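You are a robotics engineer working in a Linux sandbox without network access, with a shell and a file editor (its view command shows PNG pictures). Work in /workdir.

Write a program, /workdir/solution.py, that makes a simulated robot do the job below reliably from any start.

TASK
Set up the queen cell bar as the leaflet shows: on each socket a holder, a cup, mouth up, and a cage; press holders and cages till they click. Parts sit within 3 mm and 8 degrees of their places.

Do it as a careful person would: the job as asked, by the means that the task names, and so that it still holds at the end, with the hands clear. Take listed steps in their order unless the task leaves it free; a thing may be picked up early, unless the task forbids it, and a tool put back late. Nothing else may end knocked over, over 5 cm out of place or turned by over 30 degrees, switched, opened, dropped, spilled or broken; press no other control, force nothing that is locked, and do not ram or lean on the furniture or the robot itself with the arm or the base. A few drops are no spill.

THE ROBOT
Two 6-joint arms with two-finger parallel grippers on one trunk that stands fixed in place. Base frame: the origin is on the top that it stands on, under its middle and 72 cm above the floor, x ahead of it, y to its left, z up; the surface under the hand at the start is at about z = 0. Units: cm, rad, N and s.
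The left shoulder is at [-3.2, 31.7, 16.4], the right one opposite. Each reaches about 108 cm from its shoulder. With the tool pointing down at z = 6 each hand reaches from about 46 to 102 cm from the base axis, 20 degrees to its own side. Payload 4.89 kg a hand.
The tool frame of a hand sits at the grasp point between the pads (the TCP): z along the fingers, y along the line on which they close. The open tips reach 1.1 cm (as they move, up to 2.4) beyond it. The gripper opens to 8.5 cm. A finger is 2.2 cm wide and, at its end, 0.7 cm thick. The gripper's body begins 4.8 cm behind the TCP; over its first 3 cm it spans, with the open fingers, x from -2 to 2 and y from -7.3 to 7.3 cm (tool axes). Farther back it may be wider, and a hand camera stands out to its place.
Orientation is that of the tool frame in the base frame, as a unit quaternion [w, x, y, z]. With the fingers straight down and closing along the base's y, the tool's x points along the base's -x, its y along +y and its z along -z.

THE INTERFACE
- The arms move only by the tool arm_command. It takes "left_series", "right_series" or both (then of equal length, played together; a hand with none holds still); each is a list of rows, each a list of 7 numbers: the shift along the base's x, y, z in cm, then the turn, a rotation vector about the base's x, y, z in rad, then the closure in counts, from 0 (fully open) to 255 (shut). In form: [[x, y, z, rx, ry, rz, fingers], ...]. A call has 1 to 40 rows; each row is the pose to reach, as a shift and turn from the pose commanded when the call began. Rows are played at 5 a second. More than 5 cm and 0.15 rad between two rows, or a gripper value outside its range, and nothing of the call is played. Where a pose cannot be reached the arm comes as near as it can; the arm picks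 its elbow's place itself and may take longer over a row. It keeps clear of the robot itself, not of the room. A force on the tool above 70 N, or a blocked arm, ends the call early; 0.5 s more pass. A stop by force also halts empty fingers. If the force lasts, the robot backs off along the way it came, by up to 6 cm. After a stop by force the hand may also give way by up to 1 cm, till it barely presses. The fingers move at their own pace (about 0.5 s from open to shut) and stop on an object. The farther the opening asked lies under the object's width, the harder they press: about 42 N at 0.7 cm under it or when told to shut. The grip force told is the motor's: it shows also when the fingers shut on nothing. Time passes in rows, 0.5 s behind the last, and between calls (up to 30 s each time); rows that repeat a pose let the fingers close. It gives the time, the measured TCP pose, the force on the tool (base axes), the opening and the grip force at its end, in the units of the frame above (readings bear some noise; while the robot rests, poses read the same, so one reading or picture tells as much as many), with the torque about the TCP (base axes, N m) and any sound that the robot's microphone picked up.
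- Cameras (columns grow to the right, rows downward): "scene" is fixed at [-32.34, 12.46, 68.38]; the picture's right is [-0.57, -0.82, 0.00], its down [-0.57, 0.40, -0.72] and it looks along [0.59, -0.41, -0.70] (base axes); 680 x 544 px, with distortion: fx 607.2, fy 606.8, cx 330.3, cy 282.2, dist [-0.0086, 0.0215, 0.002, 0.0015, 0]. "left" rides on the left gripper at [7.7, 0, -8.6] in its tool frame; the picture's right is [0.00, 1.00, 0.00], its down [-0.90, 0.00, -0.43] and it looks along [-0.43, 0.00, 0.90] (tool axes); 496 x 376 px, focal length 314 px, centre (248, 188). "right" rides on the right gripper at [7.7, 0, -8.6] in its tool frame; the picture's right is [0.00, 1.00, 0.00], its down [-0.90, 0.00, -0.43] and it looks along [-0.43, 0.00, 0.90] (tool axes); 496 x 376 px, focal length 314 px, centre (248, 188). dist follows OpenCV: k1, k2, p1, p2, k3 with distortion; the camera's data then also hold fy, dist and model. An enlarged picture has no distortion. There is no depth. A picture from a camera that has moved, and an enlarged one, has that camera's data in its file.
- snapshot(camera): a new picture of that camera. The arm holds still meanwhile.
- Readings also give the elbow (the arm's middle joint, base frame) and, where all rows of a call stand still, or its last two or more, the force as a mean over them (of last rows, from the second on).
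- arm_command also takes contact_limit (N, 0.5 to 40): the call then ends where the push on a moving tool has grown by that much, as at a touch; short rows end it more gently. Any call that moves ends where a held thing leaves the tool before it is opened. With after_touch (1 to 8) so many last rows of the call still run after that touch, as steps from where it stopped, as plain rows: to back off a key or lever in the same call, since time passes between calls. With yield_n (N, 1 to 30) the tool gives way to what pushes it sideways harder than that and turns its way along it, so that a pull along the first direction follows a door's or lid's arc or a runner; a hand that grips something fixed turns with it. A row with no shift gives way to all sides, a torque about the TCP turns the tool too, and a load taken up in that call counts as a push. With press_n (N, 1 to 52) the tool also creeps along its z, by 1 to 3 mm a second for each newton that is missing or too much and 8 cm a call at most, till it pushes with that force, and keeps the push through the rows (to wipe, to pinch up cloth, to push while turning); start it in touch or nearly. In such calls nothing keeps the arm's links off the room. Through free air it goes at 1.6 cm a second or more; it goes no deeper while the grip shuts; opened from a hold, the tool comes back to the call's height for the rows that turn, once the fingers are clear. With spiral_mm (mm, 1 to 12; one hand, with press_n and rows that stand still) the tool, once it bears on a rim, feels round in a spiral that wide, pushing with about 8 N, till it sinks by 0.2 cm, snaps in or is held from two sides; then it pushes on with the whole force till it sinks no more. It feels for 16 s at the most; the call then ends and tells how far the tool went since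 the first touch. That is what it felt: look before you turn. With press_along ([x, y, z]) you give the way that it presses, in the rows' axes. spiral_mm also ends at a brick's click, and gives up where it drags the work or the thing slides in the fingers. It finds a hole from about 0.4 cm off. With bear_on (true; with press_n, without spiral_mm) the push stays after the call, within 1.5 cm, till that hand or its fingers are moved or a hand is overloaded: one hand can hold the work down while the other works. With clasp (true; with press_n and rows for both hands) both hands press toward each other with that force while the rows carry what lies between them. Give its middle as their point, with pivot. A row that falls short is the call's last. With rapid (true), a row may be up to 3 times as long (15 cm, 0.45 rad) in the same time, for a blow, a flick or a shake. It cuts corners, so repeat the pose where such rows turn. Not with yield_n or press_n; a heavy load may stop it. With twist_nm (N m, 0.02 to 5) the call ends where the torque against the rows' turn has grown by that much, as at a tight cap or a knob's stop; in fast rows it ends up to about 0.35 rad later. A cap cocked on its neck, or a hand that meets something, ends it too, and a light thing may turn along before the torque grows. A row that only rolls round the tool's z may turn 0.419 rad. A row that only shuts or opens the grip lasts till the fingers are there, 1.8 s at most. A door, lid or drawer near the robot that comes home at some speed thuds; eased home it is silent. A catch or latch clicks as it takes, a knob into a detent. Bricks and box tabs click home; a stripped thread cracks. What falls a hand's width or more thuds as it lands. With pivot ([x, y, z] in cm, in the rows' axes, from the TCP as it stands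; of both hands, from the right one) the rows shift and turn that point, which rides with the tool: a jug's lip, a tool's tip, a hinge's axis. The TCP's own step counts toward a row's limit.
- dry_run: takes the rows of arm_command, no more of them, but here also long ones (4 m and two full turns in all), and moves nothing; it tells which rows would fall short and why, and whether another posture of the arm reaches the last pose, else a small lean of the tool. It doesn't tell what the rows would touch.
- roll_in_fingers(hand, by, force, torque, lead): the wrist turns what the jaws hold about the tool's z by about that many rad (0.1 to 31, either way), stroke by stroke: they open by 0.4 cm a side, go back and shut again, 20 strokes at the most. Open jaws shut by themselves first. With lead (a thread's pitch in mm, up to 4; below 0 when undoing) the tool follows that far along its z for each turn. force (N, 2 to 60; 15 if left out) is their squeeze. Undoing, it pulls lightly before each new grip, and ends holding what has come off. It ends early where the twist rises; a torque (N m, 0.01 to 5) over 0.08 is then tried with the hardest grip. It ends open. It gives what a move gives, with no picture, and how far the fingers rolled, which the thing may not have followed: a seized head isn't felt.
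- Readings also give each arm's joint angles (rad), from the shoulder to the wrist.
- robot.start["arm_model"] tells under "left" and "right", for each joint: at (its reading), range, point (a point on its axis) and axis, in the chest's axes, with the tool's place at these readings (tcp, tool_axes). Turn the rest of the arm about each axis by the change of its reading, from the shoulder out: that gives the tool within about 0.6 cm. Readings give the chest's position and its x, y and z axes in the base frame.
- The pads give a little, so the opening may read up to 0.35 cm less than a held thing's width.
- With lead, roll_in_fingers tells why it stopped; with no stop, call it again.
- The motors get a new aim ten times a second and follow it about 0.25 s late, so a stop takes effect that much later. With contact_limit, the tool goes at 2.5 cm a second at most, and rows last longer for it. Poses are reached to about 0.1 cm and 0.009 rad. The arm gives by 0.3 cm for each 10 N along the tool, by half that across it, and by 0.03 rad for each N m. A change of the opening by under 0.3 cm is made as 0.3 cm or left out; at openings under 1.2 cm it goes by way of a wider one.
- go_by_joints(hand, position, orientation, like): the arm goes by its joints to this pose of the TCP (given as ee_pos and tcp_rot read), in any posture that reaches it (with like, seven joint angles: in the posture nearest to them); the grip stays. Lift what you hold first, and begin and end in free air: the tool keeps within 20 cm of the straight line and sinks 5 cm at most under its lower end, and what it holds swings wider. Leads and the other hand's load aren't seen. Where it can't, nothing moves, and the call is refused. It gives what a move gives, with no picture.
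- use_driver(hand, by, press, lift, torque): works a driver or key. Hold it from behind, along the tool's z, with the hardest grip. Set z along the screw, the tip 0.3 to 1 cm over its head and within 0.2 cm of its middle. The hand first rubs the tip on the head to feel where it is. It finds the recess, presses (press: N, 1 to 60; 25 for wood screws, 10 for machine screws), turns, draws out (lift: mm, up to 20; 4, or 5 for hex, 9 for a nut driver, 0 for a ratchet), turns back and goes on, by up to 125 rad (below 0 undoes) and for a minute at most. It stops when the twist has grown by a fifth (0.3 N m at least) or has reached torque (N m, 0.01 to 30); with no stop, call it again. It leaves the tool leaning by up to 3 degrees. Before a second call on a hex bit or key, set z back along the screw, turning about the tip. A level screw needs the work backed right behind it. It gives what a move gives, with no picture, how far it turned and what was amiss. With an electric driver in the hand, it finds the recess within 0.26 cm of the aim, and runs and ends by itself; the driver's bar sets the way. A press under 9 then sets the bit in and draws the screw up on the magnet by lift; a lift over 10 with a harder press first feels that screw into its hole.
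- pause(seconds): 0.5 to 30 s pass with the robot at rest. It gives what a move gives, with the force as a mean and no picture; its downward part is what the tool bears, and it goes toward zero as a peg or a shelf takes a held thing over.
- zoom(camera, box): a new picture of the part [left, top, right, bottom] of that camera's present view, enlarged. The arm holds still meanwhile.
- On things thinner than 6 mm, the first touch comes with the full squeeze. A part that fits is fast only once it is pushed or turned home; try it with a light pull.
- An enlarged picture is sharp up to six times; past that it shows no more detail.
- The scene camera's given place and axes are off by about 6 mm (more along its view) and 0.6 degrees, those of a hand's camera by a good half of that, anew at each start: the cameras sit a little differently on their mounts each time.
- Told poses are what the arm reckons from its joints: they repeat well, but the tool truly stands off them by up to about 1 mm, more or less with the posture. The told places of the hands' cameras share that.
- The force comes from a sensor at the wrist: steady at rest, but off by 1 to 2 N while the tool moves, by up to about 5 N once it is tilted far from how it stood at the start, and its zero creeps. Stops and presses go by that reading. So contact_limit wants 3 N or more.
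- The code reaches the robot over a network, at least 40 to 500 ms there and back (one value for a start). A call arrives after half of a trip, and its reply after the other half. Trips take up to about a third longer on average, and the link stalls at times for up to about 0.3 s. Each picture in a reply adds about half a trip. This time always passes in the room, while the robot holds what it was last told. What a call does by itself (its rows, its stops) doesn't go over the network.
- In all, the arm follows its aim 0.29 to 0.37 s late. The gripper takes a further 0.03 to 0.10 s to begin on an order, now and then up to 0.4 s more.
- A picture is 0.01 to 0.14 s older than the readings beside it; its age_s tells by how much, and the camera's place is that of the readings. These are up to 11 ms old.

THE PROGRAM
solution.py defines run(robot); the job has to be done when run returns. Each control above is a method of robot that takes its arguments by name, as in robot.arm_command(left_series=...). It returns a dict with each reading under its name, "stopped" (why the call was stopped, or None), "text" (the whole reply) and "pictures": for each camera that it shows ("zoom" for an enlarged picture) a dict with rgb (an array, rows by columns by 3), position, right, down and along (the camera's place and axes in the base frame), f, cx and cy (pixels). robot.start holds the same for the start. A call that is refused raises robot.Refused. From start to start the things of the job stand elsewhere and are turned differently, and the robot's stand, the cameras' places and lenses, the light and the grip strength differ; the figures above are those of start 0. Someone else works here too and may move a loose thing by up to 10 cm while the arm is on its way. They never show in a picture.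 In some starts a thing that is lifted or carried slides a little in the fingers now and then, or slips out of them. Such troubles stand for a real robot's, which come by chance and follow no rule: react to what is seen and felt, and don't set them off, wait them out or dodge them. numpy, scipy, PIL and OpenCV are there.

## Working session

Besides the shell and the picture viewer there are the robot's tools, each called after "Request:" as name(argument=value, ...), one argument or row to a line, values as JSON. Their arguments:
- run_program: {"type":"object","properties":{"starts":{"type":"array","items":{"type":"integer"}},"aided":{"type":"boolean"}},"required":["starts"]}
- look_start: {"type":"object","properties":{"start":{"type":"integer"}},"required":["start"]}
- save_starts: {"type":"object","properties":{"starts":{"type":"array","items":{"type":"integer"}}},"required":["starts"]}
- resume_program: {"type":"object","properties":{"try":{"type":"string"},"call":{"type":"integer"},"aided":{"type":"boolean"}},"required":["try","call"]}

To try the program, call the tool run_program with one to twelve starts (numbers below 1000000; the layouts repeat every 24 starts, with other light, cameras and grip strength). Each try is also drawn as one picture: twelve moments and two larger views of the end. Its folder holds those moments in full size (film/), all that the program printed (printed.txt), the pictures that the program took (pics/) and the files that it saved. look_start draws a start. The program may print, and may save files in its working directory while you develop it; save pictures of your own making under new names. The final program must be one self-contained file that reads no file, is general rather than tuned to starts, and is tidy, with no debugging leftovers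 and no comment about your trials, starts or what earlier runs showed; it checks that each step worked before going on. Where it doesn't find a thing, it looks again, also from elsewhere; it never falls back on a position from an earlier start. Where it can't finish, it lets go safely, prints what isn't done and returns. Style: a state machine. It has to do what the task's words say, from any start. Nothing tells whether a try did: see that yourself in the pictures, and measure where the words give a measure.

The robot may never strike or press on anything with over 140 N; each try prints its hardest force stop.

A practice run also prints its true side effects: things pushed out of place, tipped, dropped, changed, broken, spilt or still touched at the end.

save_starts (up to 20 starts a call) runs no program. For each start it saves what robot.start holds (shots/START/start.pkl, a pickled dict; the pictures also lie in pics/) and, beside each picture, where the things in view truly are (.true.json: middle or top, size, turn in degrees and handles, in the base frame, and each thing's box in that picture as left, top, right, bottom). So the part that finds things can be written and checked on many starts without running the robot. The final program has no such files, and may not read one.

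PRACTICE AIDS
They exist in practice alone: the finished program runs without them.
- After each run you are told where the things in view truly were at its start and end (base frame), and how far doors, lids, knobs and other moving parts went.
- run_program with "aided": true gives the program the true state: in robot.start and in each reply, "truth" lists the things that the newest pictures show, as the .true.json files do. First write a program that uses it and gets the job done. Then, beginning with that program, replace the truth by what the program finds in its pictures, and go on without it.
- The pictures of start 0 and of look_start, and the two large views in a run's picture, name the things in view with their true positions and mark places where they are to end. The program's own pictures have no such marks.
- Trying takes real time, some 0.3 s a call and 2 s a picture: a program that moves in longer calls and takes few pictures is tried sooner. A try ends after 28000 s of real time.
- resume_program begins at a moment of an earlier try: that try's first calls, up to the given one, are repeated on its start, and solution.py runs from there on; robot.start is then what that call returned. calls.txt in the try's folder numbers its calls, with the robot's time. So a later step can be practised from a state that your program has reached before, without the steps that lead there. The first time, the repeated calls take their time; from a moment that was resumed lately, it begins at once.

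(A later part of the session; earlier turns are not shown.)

```bash
cd /workdir && ls -la . src ex && cat src/00_head.py
```

```text
.:
total 56
drwxr-xr-x  9 agent agent 4096 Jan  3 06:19 .
drwxr-xr-x 22 root  root  4096 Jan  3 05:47 ..
-rw-r--r--  1 agent agent 1184 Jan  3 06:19 dev.py
drwxr-xr-x  2 agent agent 4096 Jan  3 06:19 ex
-rw-r--r--  1 agent agent  771 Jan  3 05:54 lay.py
-rw-r--r--  1 agent agent  623 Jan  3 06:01 mont.py
drwxr-xr-x  2 agent agent 4096 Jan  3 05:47 pics
drwxr-xr-x  8 agent agent 4096 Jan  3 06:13 runs
drwxr-xr-x 26 agent agent 4096 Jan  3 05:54 shots
-rw-r--r--  1 agent agent 5589 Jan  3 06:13 solution.py
drwxr-xr-x  2 agent agent 4096 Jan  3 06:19 src
drwxr-xr-x  3 agent agent 4096 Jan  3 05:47 start0
drwxr-xr-x  2 agent agent 4096 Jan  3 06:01 v

ex:
total 68
drwxr-xr-x 2 agent agent 4096 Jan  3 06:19 .
drwxr-xr-x 9 agent agent 4096 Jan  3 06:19 ..
-rw-r--r-- 1 agent agent  729 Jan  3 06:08 a1.py
-rw-r--r-- 1 agent agent  658 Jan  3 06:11 a2.py
-rw-r--r-- 1 agent agent 1567 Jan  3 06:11 a3.py
-rw-r--r-- 1 agent agent 3339 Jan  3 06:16 a4.py
-rw-r--r-- 1 agent agent 2727 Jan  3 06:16 a5.py
-rw-r--r-- 1 agent agent 2900 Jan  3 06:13 base.py
-rw-r--r-- 1 agent agent  646 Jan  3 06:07 e1.py
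-rw-r--r-- 1 agent agent 1932 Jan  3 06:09 e2.py
-rw-r--r-- 1 agent agent 1675 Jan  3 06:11 e3.py
-rw-r--r-- 1 agent agent 2689 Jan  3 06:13 e4.py
-rw-r--r-- 1 agent agent  224 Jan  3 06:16 m005.npy
-rw-r--r-- 1 agent agent  224 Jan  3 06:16 m007.npy
-rw-r--r-- 1 agent agent  248 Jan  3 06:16 n005.npy
-rw-r--r-- 1 agent agent  248 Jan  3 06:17 n007.npy
-rw-r--r-- 1 agent agent 1233 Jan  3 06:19 t1.py

src:
total 44
drwxr-xr-x 2 agent agent  4096 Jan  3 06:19 .
drwxr-xr-x 9 agent agent  4096 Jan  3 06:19 ..
-rw-r--r-- 1 agent agent  5038 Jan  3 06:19 00_head.py
-rw-r--r-- 1 agent agent 12705 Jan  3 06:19 10_room.py
-rw-r--r-- 1 agent agent  9906 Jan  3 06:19 20_plan.py
"""Sets up a queen cell bar: a holder on every socket, then the cups, then the cages.

The hand cameras find the things by their colours and measure them by fitting
their outlines. A model of the arms and the bench picks a hand, a grip and a
clear way for each part. A state machine (class Job) runs and checks the steps.
Lengths are in cm, angles in rad, forces in N; a pose is a 4 x 4 matrix.
"""
from dataclasses import dataclass, replace

import cv2
import numpy as np
from scipy.optimize import least_squares
from scipy.spatial.transform import Rotation

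UP = np.array([0.0, 0.0, 1.0])


# ------------------------------------------------------------------ the things

@dataclass(frozen=True)
class Kind:
    """A kind of part: a tube whose axis points up once it is mounted."""
    name: str
    radius: float
    length: float
    seat: float     # height of its lower end when it is home
    entry: float    # height of its lower end when it meets what is on the socket
    bare: float     # length of its lower end that the fingers have to leave free
    squeeze: float  # how far under its width the fingers are told to close
    clicks: bool


HOLDER = Kind("holder", 0.9, 2.0, seat=3.7, entry=4.5, bare=0.55, squeeze=0.8, clicks=True)
CUP = Kind("cup", 0.6, 1.6, seat=5.0, entry=5.7, bare=0.7, squeeze=0.3, clicks=False)
CAGE = Kind("cage", 1.35, 6.6, seat=2.9, entry=6.6, bare=2.2, squeeze=0.8, clicks=True)
STEPS = (HOLDER, CUP, CAGE)

SOCKETS = (-9.0, -3.0, 3.0, 9.0)  # along the bar, from its middle
BAR_HALF_WIDTH, BAR_TOP = 1.4, 2.6
PLATE_HALF_LENGTH, PLATE_TOP, PEG_TOP = 1.59, 2.88, 4.5
CRADLE = (17.6, 4.0, 1.2)  # half length, half width, height
BAR_BLOCKS = (  # middle along the bar, half length, half width, height
    (0.0, *CRADLE), (0.0, 17.0, 1.4, 2.9),
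    (-12.8, 1.9, 2.5, 3.0), (12.8, 1.9, 2.5, 3.0),
    (-14.4, 0.5, 1.4, 7.2), (14.4, 0.5, 1.4, 7.2))
WALL_BEHIND_BAR = 50.0  # the cradle is screwed to a bench that stands at a wall
LEAFLET_HALF_WIDTH, LEAFLET_DEPTH, LEAFLET_HEIGHT = 21.0, 19.3, 26.5
LEAFLET_SLOPE = np.radians(62)


@dataclass(eq=False)
class Part:
    """A part: its middle and its axis, which points to the end that goes on top."""
    kind: Kind
    centre: np.ndarray
    axis: np.ndarray
    known: bool = False  # whether it has been seen which end is which
    failures: int = 0

    def along(self, height):
        """The point of the axis that lies so far from the lower end."""
        return self.centre + np.multiply.outer(height - self.kind.length / 2, self.axis)

    def moved(self, pose):
        return replace(self, centre=place(pose, self.centre), axis=pose[:3, :3] @ self.axis)

    @property
    def lying(self):
        return abs(self.axis[2]) < 0.7


# -------------------------------------------------------------------- geometry

def norm(vectors):
    return np.sqrt(dot(vectors, vectors))


def dot(a, b):
    return np.einsum("...i,...i->...", a, b)


def unit(vectors):
    return vectors / np.maximum(norm(vectors), 1e-9)[..., None]


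def level(yaw):
    """The level unit vector with this bearing."""
    return np.stack([np.cos(yaw), np.sin(yaw), np.zeros_like(yaw)], -1)


def bearing(vector):
    return np.arctan2(vector[..., 1], vector[..., 0])


def swing(first, second, angle):
    """The vector that has turned by this angle from the first toward the second."""
    angle = np.asarray(angle)[..., None]
    return np.cos(angle) * first + np.sin(angle) * second


def make_pose(axes, position):
    shape = np.broadcast_shapes(np.shape(axes)[:-2], np.shape(position)[:-1])
    pose = np.tile(np.eye(4), shape + (1, 1))
    pose[..., :3, :3], pose[..., :3, 3] = axes, position
    return pose


def flat_pose(x, y, yaw):
    return make_pose(Rotation.from_rotvec(yaw * UP).as_matrix(), [x, y, 0.0])


def small_pose(shift_and_turn):
    return make_pose(Rotation.from_rotvec(shift_and_turn[3:]).as_matrix(), shift_and_turn[:3])


def shifted(pose, shift):
    return make_pose(pose[..., :3, :3], pose[..., :3, 3] + shift)


def place(pose, points):
    """Points that are given in the frame of a pose, in the frame around it."""
    return np.asarray(points) @ pose[:3, :3].T + pose[:3, 3]


def local(pose, points):
    return (points - pose[:3, 3]) @ pose[:3, :3]


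def difference(poses, origin):
    """Shifts and rotation vectors that lead from the origin to the poses."""
    turn = Rotation.from_matrix(poses[..., :3, :3] @ origin[:3, :3].T).as_rotvec()
    return np.concatenate([poses[..., :3, 3] - origin[:3, 3], turn], -1)


def tool_axes(yaw, tilt):
    """A tool whose jaws close level. Its camera is on the side of the bearing
    yaw, and the fingers swing from straight down toward that side by tilt."""
    side = level(np.asarray(yaw, float))
    x, z = swing(side, UP, tilt), swing(-UP, side, tilt)
    return np.stack([x, np.cross(z, x), z], -1)


def grid(*values):
    """Every combination of the values, one in each row."""
    return np.stack(np.meshgrid(*values, indexing="ij"), -1).reshape(-1, len(values)).astype(float)
```

```bash
cd /workdir && cat src/10_room.py
```

```text
# ------------------------------------------------------- the arms and the room

UPPER_ARM, FOREARM, SIDE_OFFSET, WRIST_LINK, WRIST_TO_TCP = 42.5, 39.2, 13.4, 10.0, 24.2
PAD_HALF_WIDTH, PAD_TIP, PAD_LENGTH = 1.1, 2.42, 3.75
FULL_OPENING = 8.52
TRAVEL_FLOOR = 3.0  # on their way the hands stay above whatever lies about
LEVERS = np.array([70.0, 70.0, 50.0, 28.0, 26.0, 10.0])  # cm that a rad of each joint moves the hand


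class Arm:
    """Kinematics of an arm, for the posture with the elbow up and the wrist ahead."""

    def __init__(self, name, start):
        model = start["arm_model"][name]
        self.name, self.side = name, 1.0 if name == "left" else -1.0
        self.base = np.add(model["point"][0], start["chest position"])
        self.limits = np.delete(model["range"], 2, 0) + [0.08, -0.08]
        self.limits[2, 0] = 0.35
        self.limits[4] = 0.35, np.pi - 0.35
        self.joints = np.delete(start[name + "_joint angles"], 2)

    def skeleton(self, joints):
        """Inward direction, elbow, forearm's end, wrist direction and tool pose."""
        turn, lift, bend, pitch, lean, roll = np.moveaxis(joints, -1, 0)
        ahead = level(-self.side * turn)
        inward = self.side * np.cross(ahead, UP)
        elbow = self.base + UPPER_ARM * swing(UP, ahead, lift)
        end = elbow + FOREARM * swing(UP, ahead, lift + bend)
        link = swing(ahead, -UP, lift + bend - pitch)
        z = swing(inward, swing(-UP, -ahead, lift + bend - pitch), lean)
        x = swing(-link, self.side * np.cross(z, link), roll)
        tcp = end + SIDE_OFFSET * inward + WRIST_LINK * link + WRIST_TO_TCP * z
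        return inward, elbow, end, link, make_pose(np.stack([x, np.cross(z, x), z], -1), tcp)

    def forward(self, joints):
        return self.skeleton(joints)[-1]

    def solve(self, poses):
        """Joint angles for tool poses; NaN where a pose is out of reach."""
        x, z = poses[..., :3, 0], poses[..., :3, 2]
        wrist = poses[..., :3, 3] - WRIST_TO_TCP * z - self.base
        with np.errstate(invalid="ignore"):
            heading = bearing(wrist) + self.side * np.arcsin(SIDE_OFFSET / norm(wrist[..., :2]))
            ahead = level(heading)
            lean = np.arccos(self.side * dot(z, np.cross(ahead, UP)))
            droop = np.arctan2(-dot(z, ahead), -z[..., 2])
            link = swing(ahead, -UP, droop)
            end = wrist - WRIST_LINK * link
            out, high = dot(end, ahead), end[..., 2]
            bend = np.arccos((out ** 2 + high ** 2 - UPPER_ARM ** 2 - FOREARM ** 2)
                             / (2 * UPPER_ARM * FOREARM))
        lift = np.arctan2(out, high) - np.arctan2(FOREARM * np.sin(bend),
                                                  UPPER_ARM + FOREARM * np.cos(bend))
        roll = np.arctan2(self.side * dot(x, np.cross(z, link)), -dot(x, link))
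        joints = np.stack([-self.side * heading, lift, bend, lift + bend - droop, lean, roll], -1)
        allowed = ((joints > self.limits[:, 0]) & (joints < self.limits[:, 1])).all(-1)
        return np.where(allowed[..., None], joints, np.nan)

    def limbs(self, joints):
        """Capsules (end, end, radius): shoulder, upper arm, elbow, forearm, three wrist joints."""
        inward, elbow, end, link, tool = self.skeleton(joints)
        side, wrist = SIDE_OFFSET * inward, end + SIDE_OFFSET * inward + WRIST_LINK * link
        return [(self.base + 0 * inward, self.base + 16 * inward, 6.6),
                (self.base + side, elbow + side, 5.2),
                (elbow - inward, elbow + 16 * inward, 6.8),
                (elbow, end, 4.6),
                (end - 3 * inward, end + side, 4.6),
                (end + side - 3.5 * link, wrist, 4.6),
                (wrist - 3.5 * tool[..., :3, 2], wrist + 9 * tool[..., :3, 2], 4.4)]


def hand_balls(opening):
    """Balls (x, y, z, radius in the tool frame) that fill the gripper and its camera."""
    half = opening / 2
    tip = PAD_TIP - 0.1 * (half - 0.6) ** 2
    finger = [(x, half + 0.35, tip - back, 0.35)
              for x in (-0.75, 0.0, 0.75) for back in (0.35, 1.1, 1.9, 2.8)]
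    finger += [(0.0, half + 0.75, tip - back, 0.65) for back in (1.15, 2.1, 3.1)]
    finger += [(x, y, z, 0.9) for x in (-0.7, 0.7) for y, z in (
        (half + 0.9, tip - 4.3), (half + 2.4, tip - 5.0), (half / 2 + 4.3, tip - 7.2),
        (6.1, tip - 9.4))]
    finger += [(0.0, half / 2 + 0.8, -4.6, 1.9), (0.0, 2.2, -7.6, 2.2), (0.0, 2.8, -10.8, 1.3),
               (2.4, 1.4, -10.8, 1.3), (-4.3, 0.9, -9.3, 1.5), (-4.3, 0.9, -11.0, 1.5)]
    middle = [(0.0, 0.0, -12.6, 4.0), (5.5, 0.0, -11.3, 1.2), (8.3, 0.0, -9.85, 2.2)]
    return np.vstack([finger, np.multiply(finger, (1, -1, 1, 1)), middle])


def part_balls(part):
    inset = min(part.kind.radius, part.kind.length / 2)
    centres = part.along(np.linspace(inset, part.kind.length - inset, 4))
    return np.column_stack([centres, np.full(4, 1.2 * part.kind.radius)])


def to_capsule(points, start, end, radius):
    start = np.asarray(start)[..., None, :]
    span = np.asarray(end)[..., None, :] - start
    share = np.clip(dot(points - start, span) / dot(span, span), 0, 1)
    return norm(points - start - share[..., None] * span) - radius


def to_corner(*excesses):
    """Distance to a body, from how far a point is beyond each of its square-set faces."""
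    excess = np.stack(np.broadcast_arrays(*excesses), -1)
    return norm(np.maximum(excess, 0)) + np.minimum(excess.max(-1), 0)


def to_column(points, foot, radius, height):
    return to_corner(norm(points[..., :2] - foot[:2]) - radius, points[..., 2] - height)


def to_part(points, part):
    offset = points - part.centre
    height = offset @ part.axis
    return to_corner(norm(offset - height[..., None] * part.axis) - part.kind.radius,
                     abs(height) - part.kind.length / 2)


class Room:
    """What is known of the bench, and how much room it leaves the arms."""

    def __init__(self, arms):
        self.arms = arms
        self.bar = None      # pose: x along the bar, y toward the wall
        self.leaflet = None  # pose: the middle of its lower edge, y toward its back
        self.bulky = []      # (foot, radius, height) of other things on the bench
        self.loose = []
        self.mounted = [0] * len(SOCKETS)  # how many parts each socket has

    def socket(self, index, height=0.0):
        return place(self.bar, [SOCKETS[index], 0.0, height])

    def other(self, arm):
        return next(each for each in self.arms if each is not arm)

    def to_furniture(self, points):
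        """Room between points and the large fixed things, less a margin for each."""
        x, y, z = np.moveaxis(points, -1, 0)
        gaps = [to_column(points, np.zeros(2), 5.0, 4.5) - 1.1,
                to_column(points, np.zeros(2), 4.6, 9.0) - 0.6,
                to_corner(abs(x) - 7.6, abs(y) - 2.7, abs(z - 10.0) - 1.2) - 0.7,
                to_corner(np.hypot(x + 7.0, y) - 3.7, abs(z - 10.5) - 1.7) - 0.7,
                to_capsule(points, (-0.8, 0.0, 11.0), (-19.0, 0.0, 102.0), 2.0) - 1.0]
        for arm in self.arms:
            gaps += [to_column(points, arm.base, 7.6, 3.5) - 1.1,
                     to_column(points, arm.base, 6.3, 23.0) - 1.5]
        if self.leaflet is not None:
            across, back, _ = np.moveaxis(local(self.leaflet, points), -1, 0)
            face = z * np.cos(LEAFLET_SLOPE) - back * np.sin(LEAFLET_SLOPE)
            profile = np.maximum(np.maximum(face, back - LEAFLET_DEPTH), z - LEAFLET_HEIGHT)
            gaps.append(to_corner(abs(across) - LEAFLET_HALF_WIDTH, profile) - 1.2)
        if self.bar is not None:
            gaps.append(WALL_BEHIND_BAR - local(self.bar, points)[..., 1])
        gaps += [to_column(points, *thing) - 1.5 for thing in self.bulky]
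        return np.min(gaps, 0)

    def to_work(self, points, skip=None):
        """Room between points and the bar and the parts; skip is a part or a socket's index."""
        gaps = [to_part(points, part) - 0.25 for part in self.loose if part is not skip]
        if self.bar is not None:
            x, y, z = np.moveaxis(local(self.bar, points), -1, 0)
            gaps += [to_corner(abs(x - middle) - length, abs(y) - width, z - height) - 0.25
                     for middle, length, width, height in BAR_BLOCKS]
            for index, count in enumerate(self.mounted):
                if index != skip:
                    top = STEPS[count - 1].seat + STEPS[count - 1].length if count else PEG_TOP
                    radius = CAGE.radius if count == len(STEPS) else 1.1
                    gaps.append(to_column(points, self.socket(index), radius, top) - 0.25)
        return np.min(gaps, 0) if gaps else np.full(points.shape[:-1], np.inf)

    def clearance(self, arm, joints, opening, held=None, skip=None, floor=0.0):
        """Least room around an arm in each posture; below zero it may touch something."""
        joints = np.atleast_2d(joints)
        result = np.full(len(joints), -np.inf)
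        reached = ~np.isnan(joints[:, 0])
        if not reached.any():
            return result
        tool, limbs = arm.forward(joints[reached]), arm.limbs(joints[reached])
        balls = hand_balls(opening)
        if held is not None:
            balls = np.vstack([balls, part_balls(held)])
        groups = [(balls[:, :3] @ tool[:, :3, :3].swapaxes(1, 2) + tool[:, None, :3, 3], balls[:, 3])]
        for (start, end, radius), count in zip(limbs[:0:-1], (4, 4, 4, 8, 4, 7)):
            groups.append((np.linspace(end, start, count, axis=1), np.full(count, radius)))
        points = np.concatenate([group[0] for group in groups], 1)[:, :-2]
        radii = np.concatenate([group[1] for group in groups])[:-2]
        gaps = self.to_furniture(points)
        other = self.other(arm)
        other_limbs, other_tool = other.limbs(other.joints), other.forward(other.joints)
        other_limbs.append((place(other_tool, [0, 0, -4]), place(other_tool, [2, 0, -10]), 8.5))
        for limb in other_limbs:
            gaps = np.minimum(gaps, to_capsule(points, *limb) - 1.5)
        hand, wrist = len(balls), len(balls) + 8
        for limb, count in zip(limbs, (wrist, wrist, wrist, hand)):
            gaps[:, :count] = np.minimum(gaps[:, :count], to_capsule(points[:, :count], *limb) - 1.3)
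        low = points[..., 2] - radii < 13.0
        gaps[low] = np.minimum(gaps[low], self.to_work(points[low], skip))
        to_floor = np.where(radii > 1.0, points[..., 2] - 0.5, np.inf)
        gaps = np.minimum(gaps, points[..., 2] - floor if floor else to_floor)
        result[reached] = (gaps - radii).min(1)
        return result

    def in_sight(self, eyes, target):
        """Whether nothing large stands between each eye and the target."""
        points = np.linspace(target + 1.5 * UP, eyes, 14, axis=-2)[..., 1:, :]
        return (self.to_furniture(points) > 0.3).all(-1)

    def route(self, arm, goal, opening, held=None, floor=TRAVEL_FLOOR):
        """A clear way to the goal, as closely spaced joint angles, or None."""
        def room_at(joints):
            return self.clearance(arm, joints, opening, held, floor=floor)

        def stretch(start, end):
            return np.linspace(start, end, int(norm((end - start) * LEVERS) / 1.2) + 2)

        def raised(joints, rise):
            return arm.solve(shifted(arm.forward(joints), rise * UP)) if rise else joints

        def way_through(*stops):
            if np.isnan(stops).any():
                return None
            stops = [arm.joints, *stops, goal]
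            way = np.vstack([stretch(a, b) for a, b in zip(stops, stops[1:])])
            need = np.minimum(1.5, np.min(
                [gap - 0.25 + 0.08 * norm((way - end) * LEVERS) for end, gap in ends], 0))
            clear = all((room_at(way[::step]) >= need[::step]).all() for step in (6, 1))
            return way if clear else None

        ends = [(end, min(room_at(end)[0], 0.7)) for end in (arm.joints, goal)]
        for first, last in ((0, 0), (4, 0), (0, 4), (4, 4), (9, 4), (4, 9), (9, 9), (16, 16), (28, 28)):
            way = way_through(raised(arm.joints, first), raised(goal, last))
            if way is not None:
                return way
        chance = np.random.default_rng(0)
        for spread in np.linspace(0.15, 0.8, 120):
            via = (arm.joints + goal) / 2 + chance.normal(0, spread, 6) - (0, spread / 2, 0, 0, 0, 0)
            via = np.clip(via, *arm.limits.T)
            if room_at(via)[0] > 1.5:
                rise = chance.choice((0, 4, 9), 2)
                way = way_through(raised(arm.joints, rise[0]), via, raised(goal, rise[1]))
                if way is not None:
                    return way
        return None
```

```bash
cd /workdir && cat src/20_plan.py dev.py ex/t1.py
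```

```text
# ------------------------------------------------------------- choosing a grip

HOVER = 5.0          # the hand looks at a part from so far before its grip
OVER_SOCKET = 1.0    # and at a socket with the part so far above what is on it
LEANS = np.radians([-58, 46])  # how the tool may be tilted while it mounts a part


@dataclass
class Grip:
    """A way to take a loose part, and where the part then goes."""
    arm: Arm
    part: Part
    pose: np.ndarray
    approach: np.ndarray  # from the grip to the pose that the hand comes from
    opening: float
    cost: float
    socket: int = None    # None: the part is put down again, for a better grip
    target: np.ndarray = None


def pad_cover(part, poses):
    """Where along a part's axis the pads begin, and how much of it they cover."""
    heights = np.linspace(0, part.kind.length, 67)
    points = (part.along(heights) - poses[:, None, :3, 3]) @ poses[:, :3, :3]
    inside = ((abs(points[..., 0]) < PAD_HALF_WIDTH) & (points[..., 2] < PAD_TIP)
              & (points[..., 2] > PAD_TIP - PAD_LENGTH))
    return heights[inside.argmax(1)], inside.sum(1) * heights[1]


def grip_poses(part):
    """Tool poses that have the part between the pads, with their tilts."""
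    kind = part.kind
    if part.lying:
        reach = kind.length / 2 - 0.2
        yaw, tilt, station = grid(bearing(part.axis) + np.array([0, np.pi]),
                                  np.radians([-30, -15, 0, 15, 33, 39, 45, 51, 57, 62]),
                                  np.linspace(-reach, reach, 11)).T
        lowest = part.centre[2] - kind.radius + 0.22
    else:
        yaw, tilt, station = grid(np.radians(np.arange(0, 360, 15)),
                                  np.radians([-35, -25, -12, 0, 12, 25, 35, 45]), [0]).T
        lowest = (part.centre[2] - kind.length / 2 + max(kind.bare, kind.length - 2.8)
                  + 0.05 - 0.12 * (tilt != 0))
    axes = tool_axes(yaw, tilt)
    pinch = np.stack([-0.6 * np.clip(tilt / 0.6, -1, 1), 0 * tilt, 0 * tilt + PAD_TIP - 0.45], -1)
    position = part.centre + station[:, None] * part.axis - np.einsum("nij,nj->ni", axes, pinch)
    position[:, 2] = lowest + PAD_TIP * np.cos(tilt) + PAD_HALF_WIDTH * abs(np.sin(tilt))
    return make_pose(axes, position), tilt


def lean_of(axis):
    """The tilt at which a tool holds upright a part that has this axis in its frame."""
    return np.arctan2(axis[..., 0], -axis[..., 2])


def tightness(clearance):
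    """A cost that grows as room runs out."""
    return np.where(clearance > 0, 1.2 * np.maximum(1.5 - clearance, 0) ** 2, np.inf)


def travel(arm, joints, start=None):
    start = arm.joints if start is None else start
    return np.nan_to_num(abs(joints - start).max(-1), nan=np.inf, posinf=np.inf)


def clear_grips(room, arm, part, poses, costs):
    """The grips among these poses that the arm has room for, best first."""
    grips = []
    joints = arm.solve(poses)
    for slack, extra in ((1.5, 0.0), (0.8, 1.0)):
        opening = 2 * part.kind.radius + slack
        gap = room.clearance(arm, joints, opening, skip=part)
        free = np.flatnonzero(gap > 0)
        for backward in (0.0, 1.0):
            approach = UP - backward * poses[free, :3, 2]
            approach *= HOVER / approach[:, 2:]
            least = np.min([gap[free]] + [
                room.clearance(arm, arm.solve(shifted(poses[free], share * approach)),
                               opening, skip=part) for share in (0.4, 1.0)], 0)
            cost = costs[free] + extra + 0.3 * backward + tightness(least) + 0.2 * travel(arm, joints[free])
            grips += [Grip(arm, part, poses[i], way, opening, value)
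                      for i, way, value in zip(free, approach, cost) if np.isfinite(value)]
    return sorted(grips, key=lambda grip: grip.cost)


def holding_poses(held, axes, point):
    """Tool poses with these axes that bring the held part's lower end to the point."""
    return make_pose(axes, point - axes @ held.along(0.0))


def best_mounting(room, arm, held, sockets, start=None):
    """Cost, socket and tool pose of the best way to mount a held part."""
    kind = held.kind
    turns = np.radians([0, -15, 15, -30, 30, -45, 45])
    side, turn = grid([-np.pi / 2, np.pi / 2], turns).T
    axes = tool_axes(bearing(room.bar[:3, 0]) + side + turn, lean_of(held.axis) + 0 * turn)
    best = np.inf, None, None
    for socket in sockets:
        poses = holding_poses(held, axes, room.socket(socket, kind.seat))
        rises = (-0.3, kind.entry - kind.seat + OVER_SOCKET, HOVER + 1.0)
        joints = [arm.solve(shifted(poses, rise * UP)) for rise in rises]
        gap = room.clearance(arm, np.vstack(joints), 2 * kind.radius + 1.0, skip=socket)
        cost = tightness(gap.reshape(3, -1).min(0)) + 1.5 * abs(turn) + 0.2 * travel(arm, joints[0], start)
        if cost.min() < best[0] - 0.5:
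            best = cost.min(), socket, poses[cost.argmin()]
    return best


def direct_grip(room, arm, part, sockets):
    """The best grip in which this arm can take the part straight to a socket, or None."""
    kind = part.kind
    poses, _ = grip_poses(part)
    begin, cover = pad_cover(part, poses)
    lean = lean_of(part.axis @ poses[:, :3, :3])
    wanted = min(kind.length - kind.bare - 0.1, 2.1)
    usable = ((lean > LEANS[0]) & (lean < LEANS[1])
              & (begin > kind.bare - 0.1) & (cover > 0.7 * wanted))
    if not part.lying:
        costs = 3.0 * abs(lean) + 1.0 * np.maximum(lean, 0)
    elif kind is CAGE:
        costs = 3.0 * abs(lean + np.pi / 4) + 0.5 * abs(begin - kind.length / 2)
    else:
        costs = 6.0 * abs(lean) + 3.0 * abs(begin - kind.bare - 0.1)
    best, tried = None, {}
    for grip in clear_grips(room, arm, part, poses[usable], costs[usable]):
        if best is not None and grip.cost + 0.3 > best.cost or len(tried) > 8:
            break
        held = part.moved(np.linalg.inv(grip.pose))
        key = round(float(lean_of(held.axis)), 2)
        if key not in tried:
            tried[key] = cost, socket, target = best_mounting(room, arm, held, sockets, arm.solve(grip.pose))
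            if socket is not None and (best is None or grip.cost + cost < best.cost):
                best = replace(grip, cost=grip.cost + cost, socket=socket, target=target)
    return best


def resting_poses(held, axes, spot):
    """Tool poses with these axes that put the held part down on the bench at the spot."""
    centre, axis = axes @ held.centre, axes @ held.axis
    slope = np.minimum(abs(axis[:, 2]), 1.0)
    under_part = held.kind.length / 2 * slope + held.kind.radius * np.sqrt(1 - slope ** 2) - centre[:, 2]
    under_pads = PAD_HALF_WIDTH * abs(axes[:, 2, 0]) - PAD_TIP * axes[:, 2, 2]
    position = spot - centre
    position[:, 2] = np.maximum(under_part + 0.03, under_pads + 0.2)
    return make_pose(axes, position)


def resting_places(room, arm, held, tilt, near, skip=None):
    """Yields tool poses that put a held part down in the open, the nearest first."""
    spots = place(room.bar, grid(np.arange(-30, 31, 6), np.arange(-20, 21, 4), [0]))
    space = np.minimum(room.to_work(spots + UP, skip), room.to_furniture(spots + UP) - 3.0)
    order = np.argsort(norm(spots - near) - 4.0 * np.minimum(space, 8.0))
    yaws = np.radians(np.arange(0, 360, 30))
    for spot in spots[order[space[order] > 4.5]][:14]:
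        poses = resting_poses(held, tool_axes(yaws, tilt + 0 * yaws), spot)
        joints = [arm.solve(shifted(poses, rise * UP)) for rise in (0.0, HOVER)]
        gap = room.clearance(arm, np.vstack(joints), 2 * held.kind.radius + 1.5, skip=skip)
        yield from poses[gap.reshape(2, -1).min(0) > 0.3]


def relay_grip(room, arm, part, sockets):
    """A grip and a place to put the part down such that it can be mounted from there, or None."""
    poses, tilts = grip_poses(part)
    begin, cover = pad_cover(part, poses)
    overturned = not part.lying and part.axis[2] < 0
    usable = (cover > min(0.4 * part.kind.length, 1.4)) & (tilts < -0.5 if overturned else True)
    costs = 2.0 * abs(tilts) + 0.5 * abs(begin + cover / 2 - part.kind.length / 2)
    for grip in clear_grips(room, arm, part, poses[usable], costs[usable])[:1]:
        held = part.moved(np.linalg.inv(grip.pose))
        tilt = lean_of(grip.pose[2, :3]) + overturned * np.pi / 2
        best = None
        for count, target in enumerate(resting_places(room, arm, held, tilt, part.centre, part)):
            later = Room(room.arms)
            vars(later).update(vars(room), loose=[each for each in room.loose if each is not part])
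            for taker in room.arms if count > 20 else [arm]:
                sequel = with_other_at_rest(later, taker, direct_grip, held.moved(target), sockets)
                if sequel is not None and (best is None or sequel.cost < best[0]):
                    best = sequel.cost, target
            if best is not None and count >= 11 or count > 60:
                break
        if best is not None:
            return replace(grip, cost=grip.cost + best[0], target=best[1])
    return None


def rest_posture(room, arm):
    """Raised, and turned outward as far as the wall allows, so that the shoulder is out of the way."""
    turns = np.arange(0.7, -2.65, -0.05)
    postures = np.array([(turn, -0.2, 0.95, 0.75, np.pi / 2, 0.0) for turn in turns])
    if room.bar is None:
        return np.r_[arm.joints[0], postures[0, 1:]]
    _, _, end, link, _ = arm.skeleton(postures)
    free = local(room.bar, end + WRIST_LINK * link)[:, 1] < WALL_BEHIND_BAR - 10.0
    return postures[-1 if free.all() else max(free.argmin() - 1, 0)]


def with_other_at_rest(room, arm, planner, *arguments):
    """Plans for an arm as if the other one had already made way."""
    other = room.other(arm)
    joints, other.joints = other.joints, rest_posture(room, other)
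    try:
        return planner(room, arm, *arguments)
    finally:
        other.joints = joints
import json,pickle,glob,time,sys
SRC=''.join(open(f).read() for f in sorted(glob.glob('/workdir/src/*.py')))
exec(compile(SRC,'src','exec'))
np.set_printoptions(precision=2,suppress=True,linewidth=170)
KN={'cup holder':HOLDER,'cell cup':CUP,'cell cage':CAGE}
BARS={10:(23.5,0,-90),18:(18.5,-15,-90),20:(28.5,-5,-90)}
def truth(s):
    th={}
    for c in ['scene','left','right']:
        for t in json.load(open(f'/workdir/shots/{s%24}/pics/000_{c}.true.json'))['things']: th[(t['name'],tuple(t['centre']))]=t
    return list(th.values())
def true_room(s):
    st=pickle.load(open(f'/workdir/shots/{s%24}/start.pkl','rb'))
    room=Room([Arm('left',st),Arm('right',st)]);b=BARS.get(s%24)
    for t in truth(s):
        y=np.radians(t['yaw'])
        if t['name'] in KN: room.loose.append(Part(KN[t['name']],np.array(t['centre'])*[1,1,1.35/1.4 if t['tilt'] else 1],level(y) if t['tilt'] else UP,True))
        if t['name']=='queen cell bar': b=(*t['centre'][:2],t['yaw'])
        if 'leaflet' in t['name']: room.leaflet=flat_pose(*t['centre'][:2],y)@flat_pose(0,-9.65,0)
    room.bar=flat_pose(b[0],b[1],np.radians(b[2]));room.bulky=[(place(room.bar,[50,37,0]),10,17)]
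    return room
exec(open('dev.py').read())
for s in range(24):
    room=true_room(s);out=[];t0=time.time()
    for a in room.arms: a.joints=rest_posture(room,a)
    for li,kind in enumerate(STEPS):
        room.mounted=[li]*4
        for p in [p for p in room.loose if p.kind is kind]:
            r=''
            for a in room.arms:
                g=direct_grip(room,a,p,range(4))
                if g:
                    q0=a.joints;h=p.moved(np.linalg.inv(g.pose));q=a.solve(shifted(g.pose,g.approach));w=room.route(a,q,g.opening);a.joints=q
                    w2=room.route(a,a.solve(shifted(g.target,(kind.entry-kind.seat+1)*UP)),2*kind.radius,h);a.joints=q0
                    ns=sum(best_mounting(room,a,h,[k])[1] is not None for k in range(4))
                    r+=f"{a.name[0]}{g.cost:.0f}/{np.degrees(lean_of(g.pose[2,:3])):.0f}"+('' if ns==4 else f's{ns}')+('' if w is not None else '!1')+('' if w2 is not None else '!2')
            if not r:
                r='RELAY:'+''.join(a.name[0] for a in room.arms if relay_grip(room,a,p,range(4)))+str(p.centre[:2])
            out.append(r)
        room.loose=[p for p in room.loose if p.kind is not kind];out.append('|')
    print(s,' '.join(out),f'{time.time()-t0:.0f}s',flush=True)
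```

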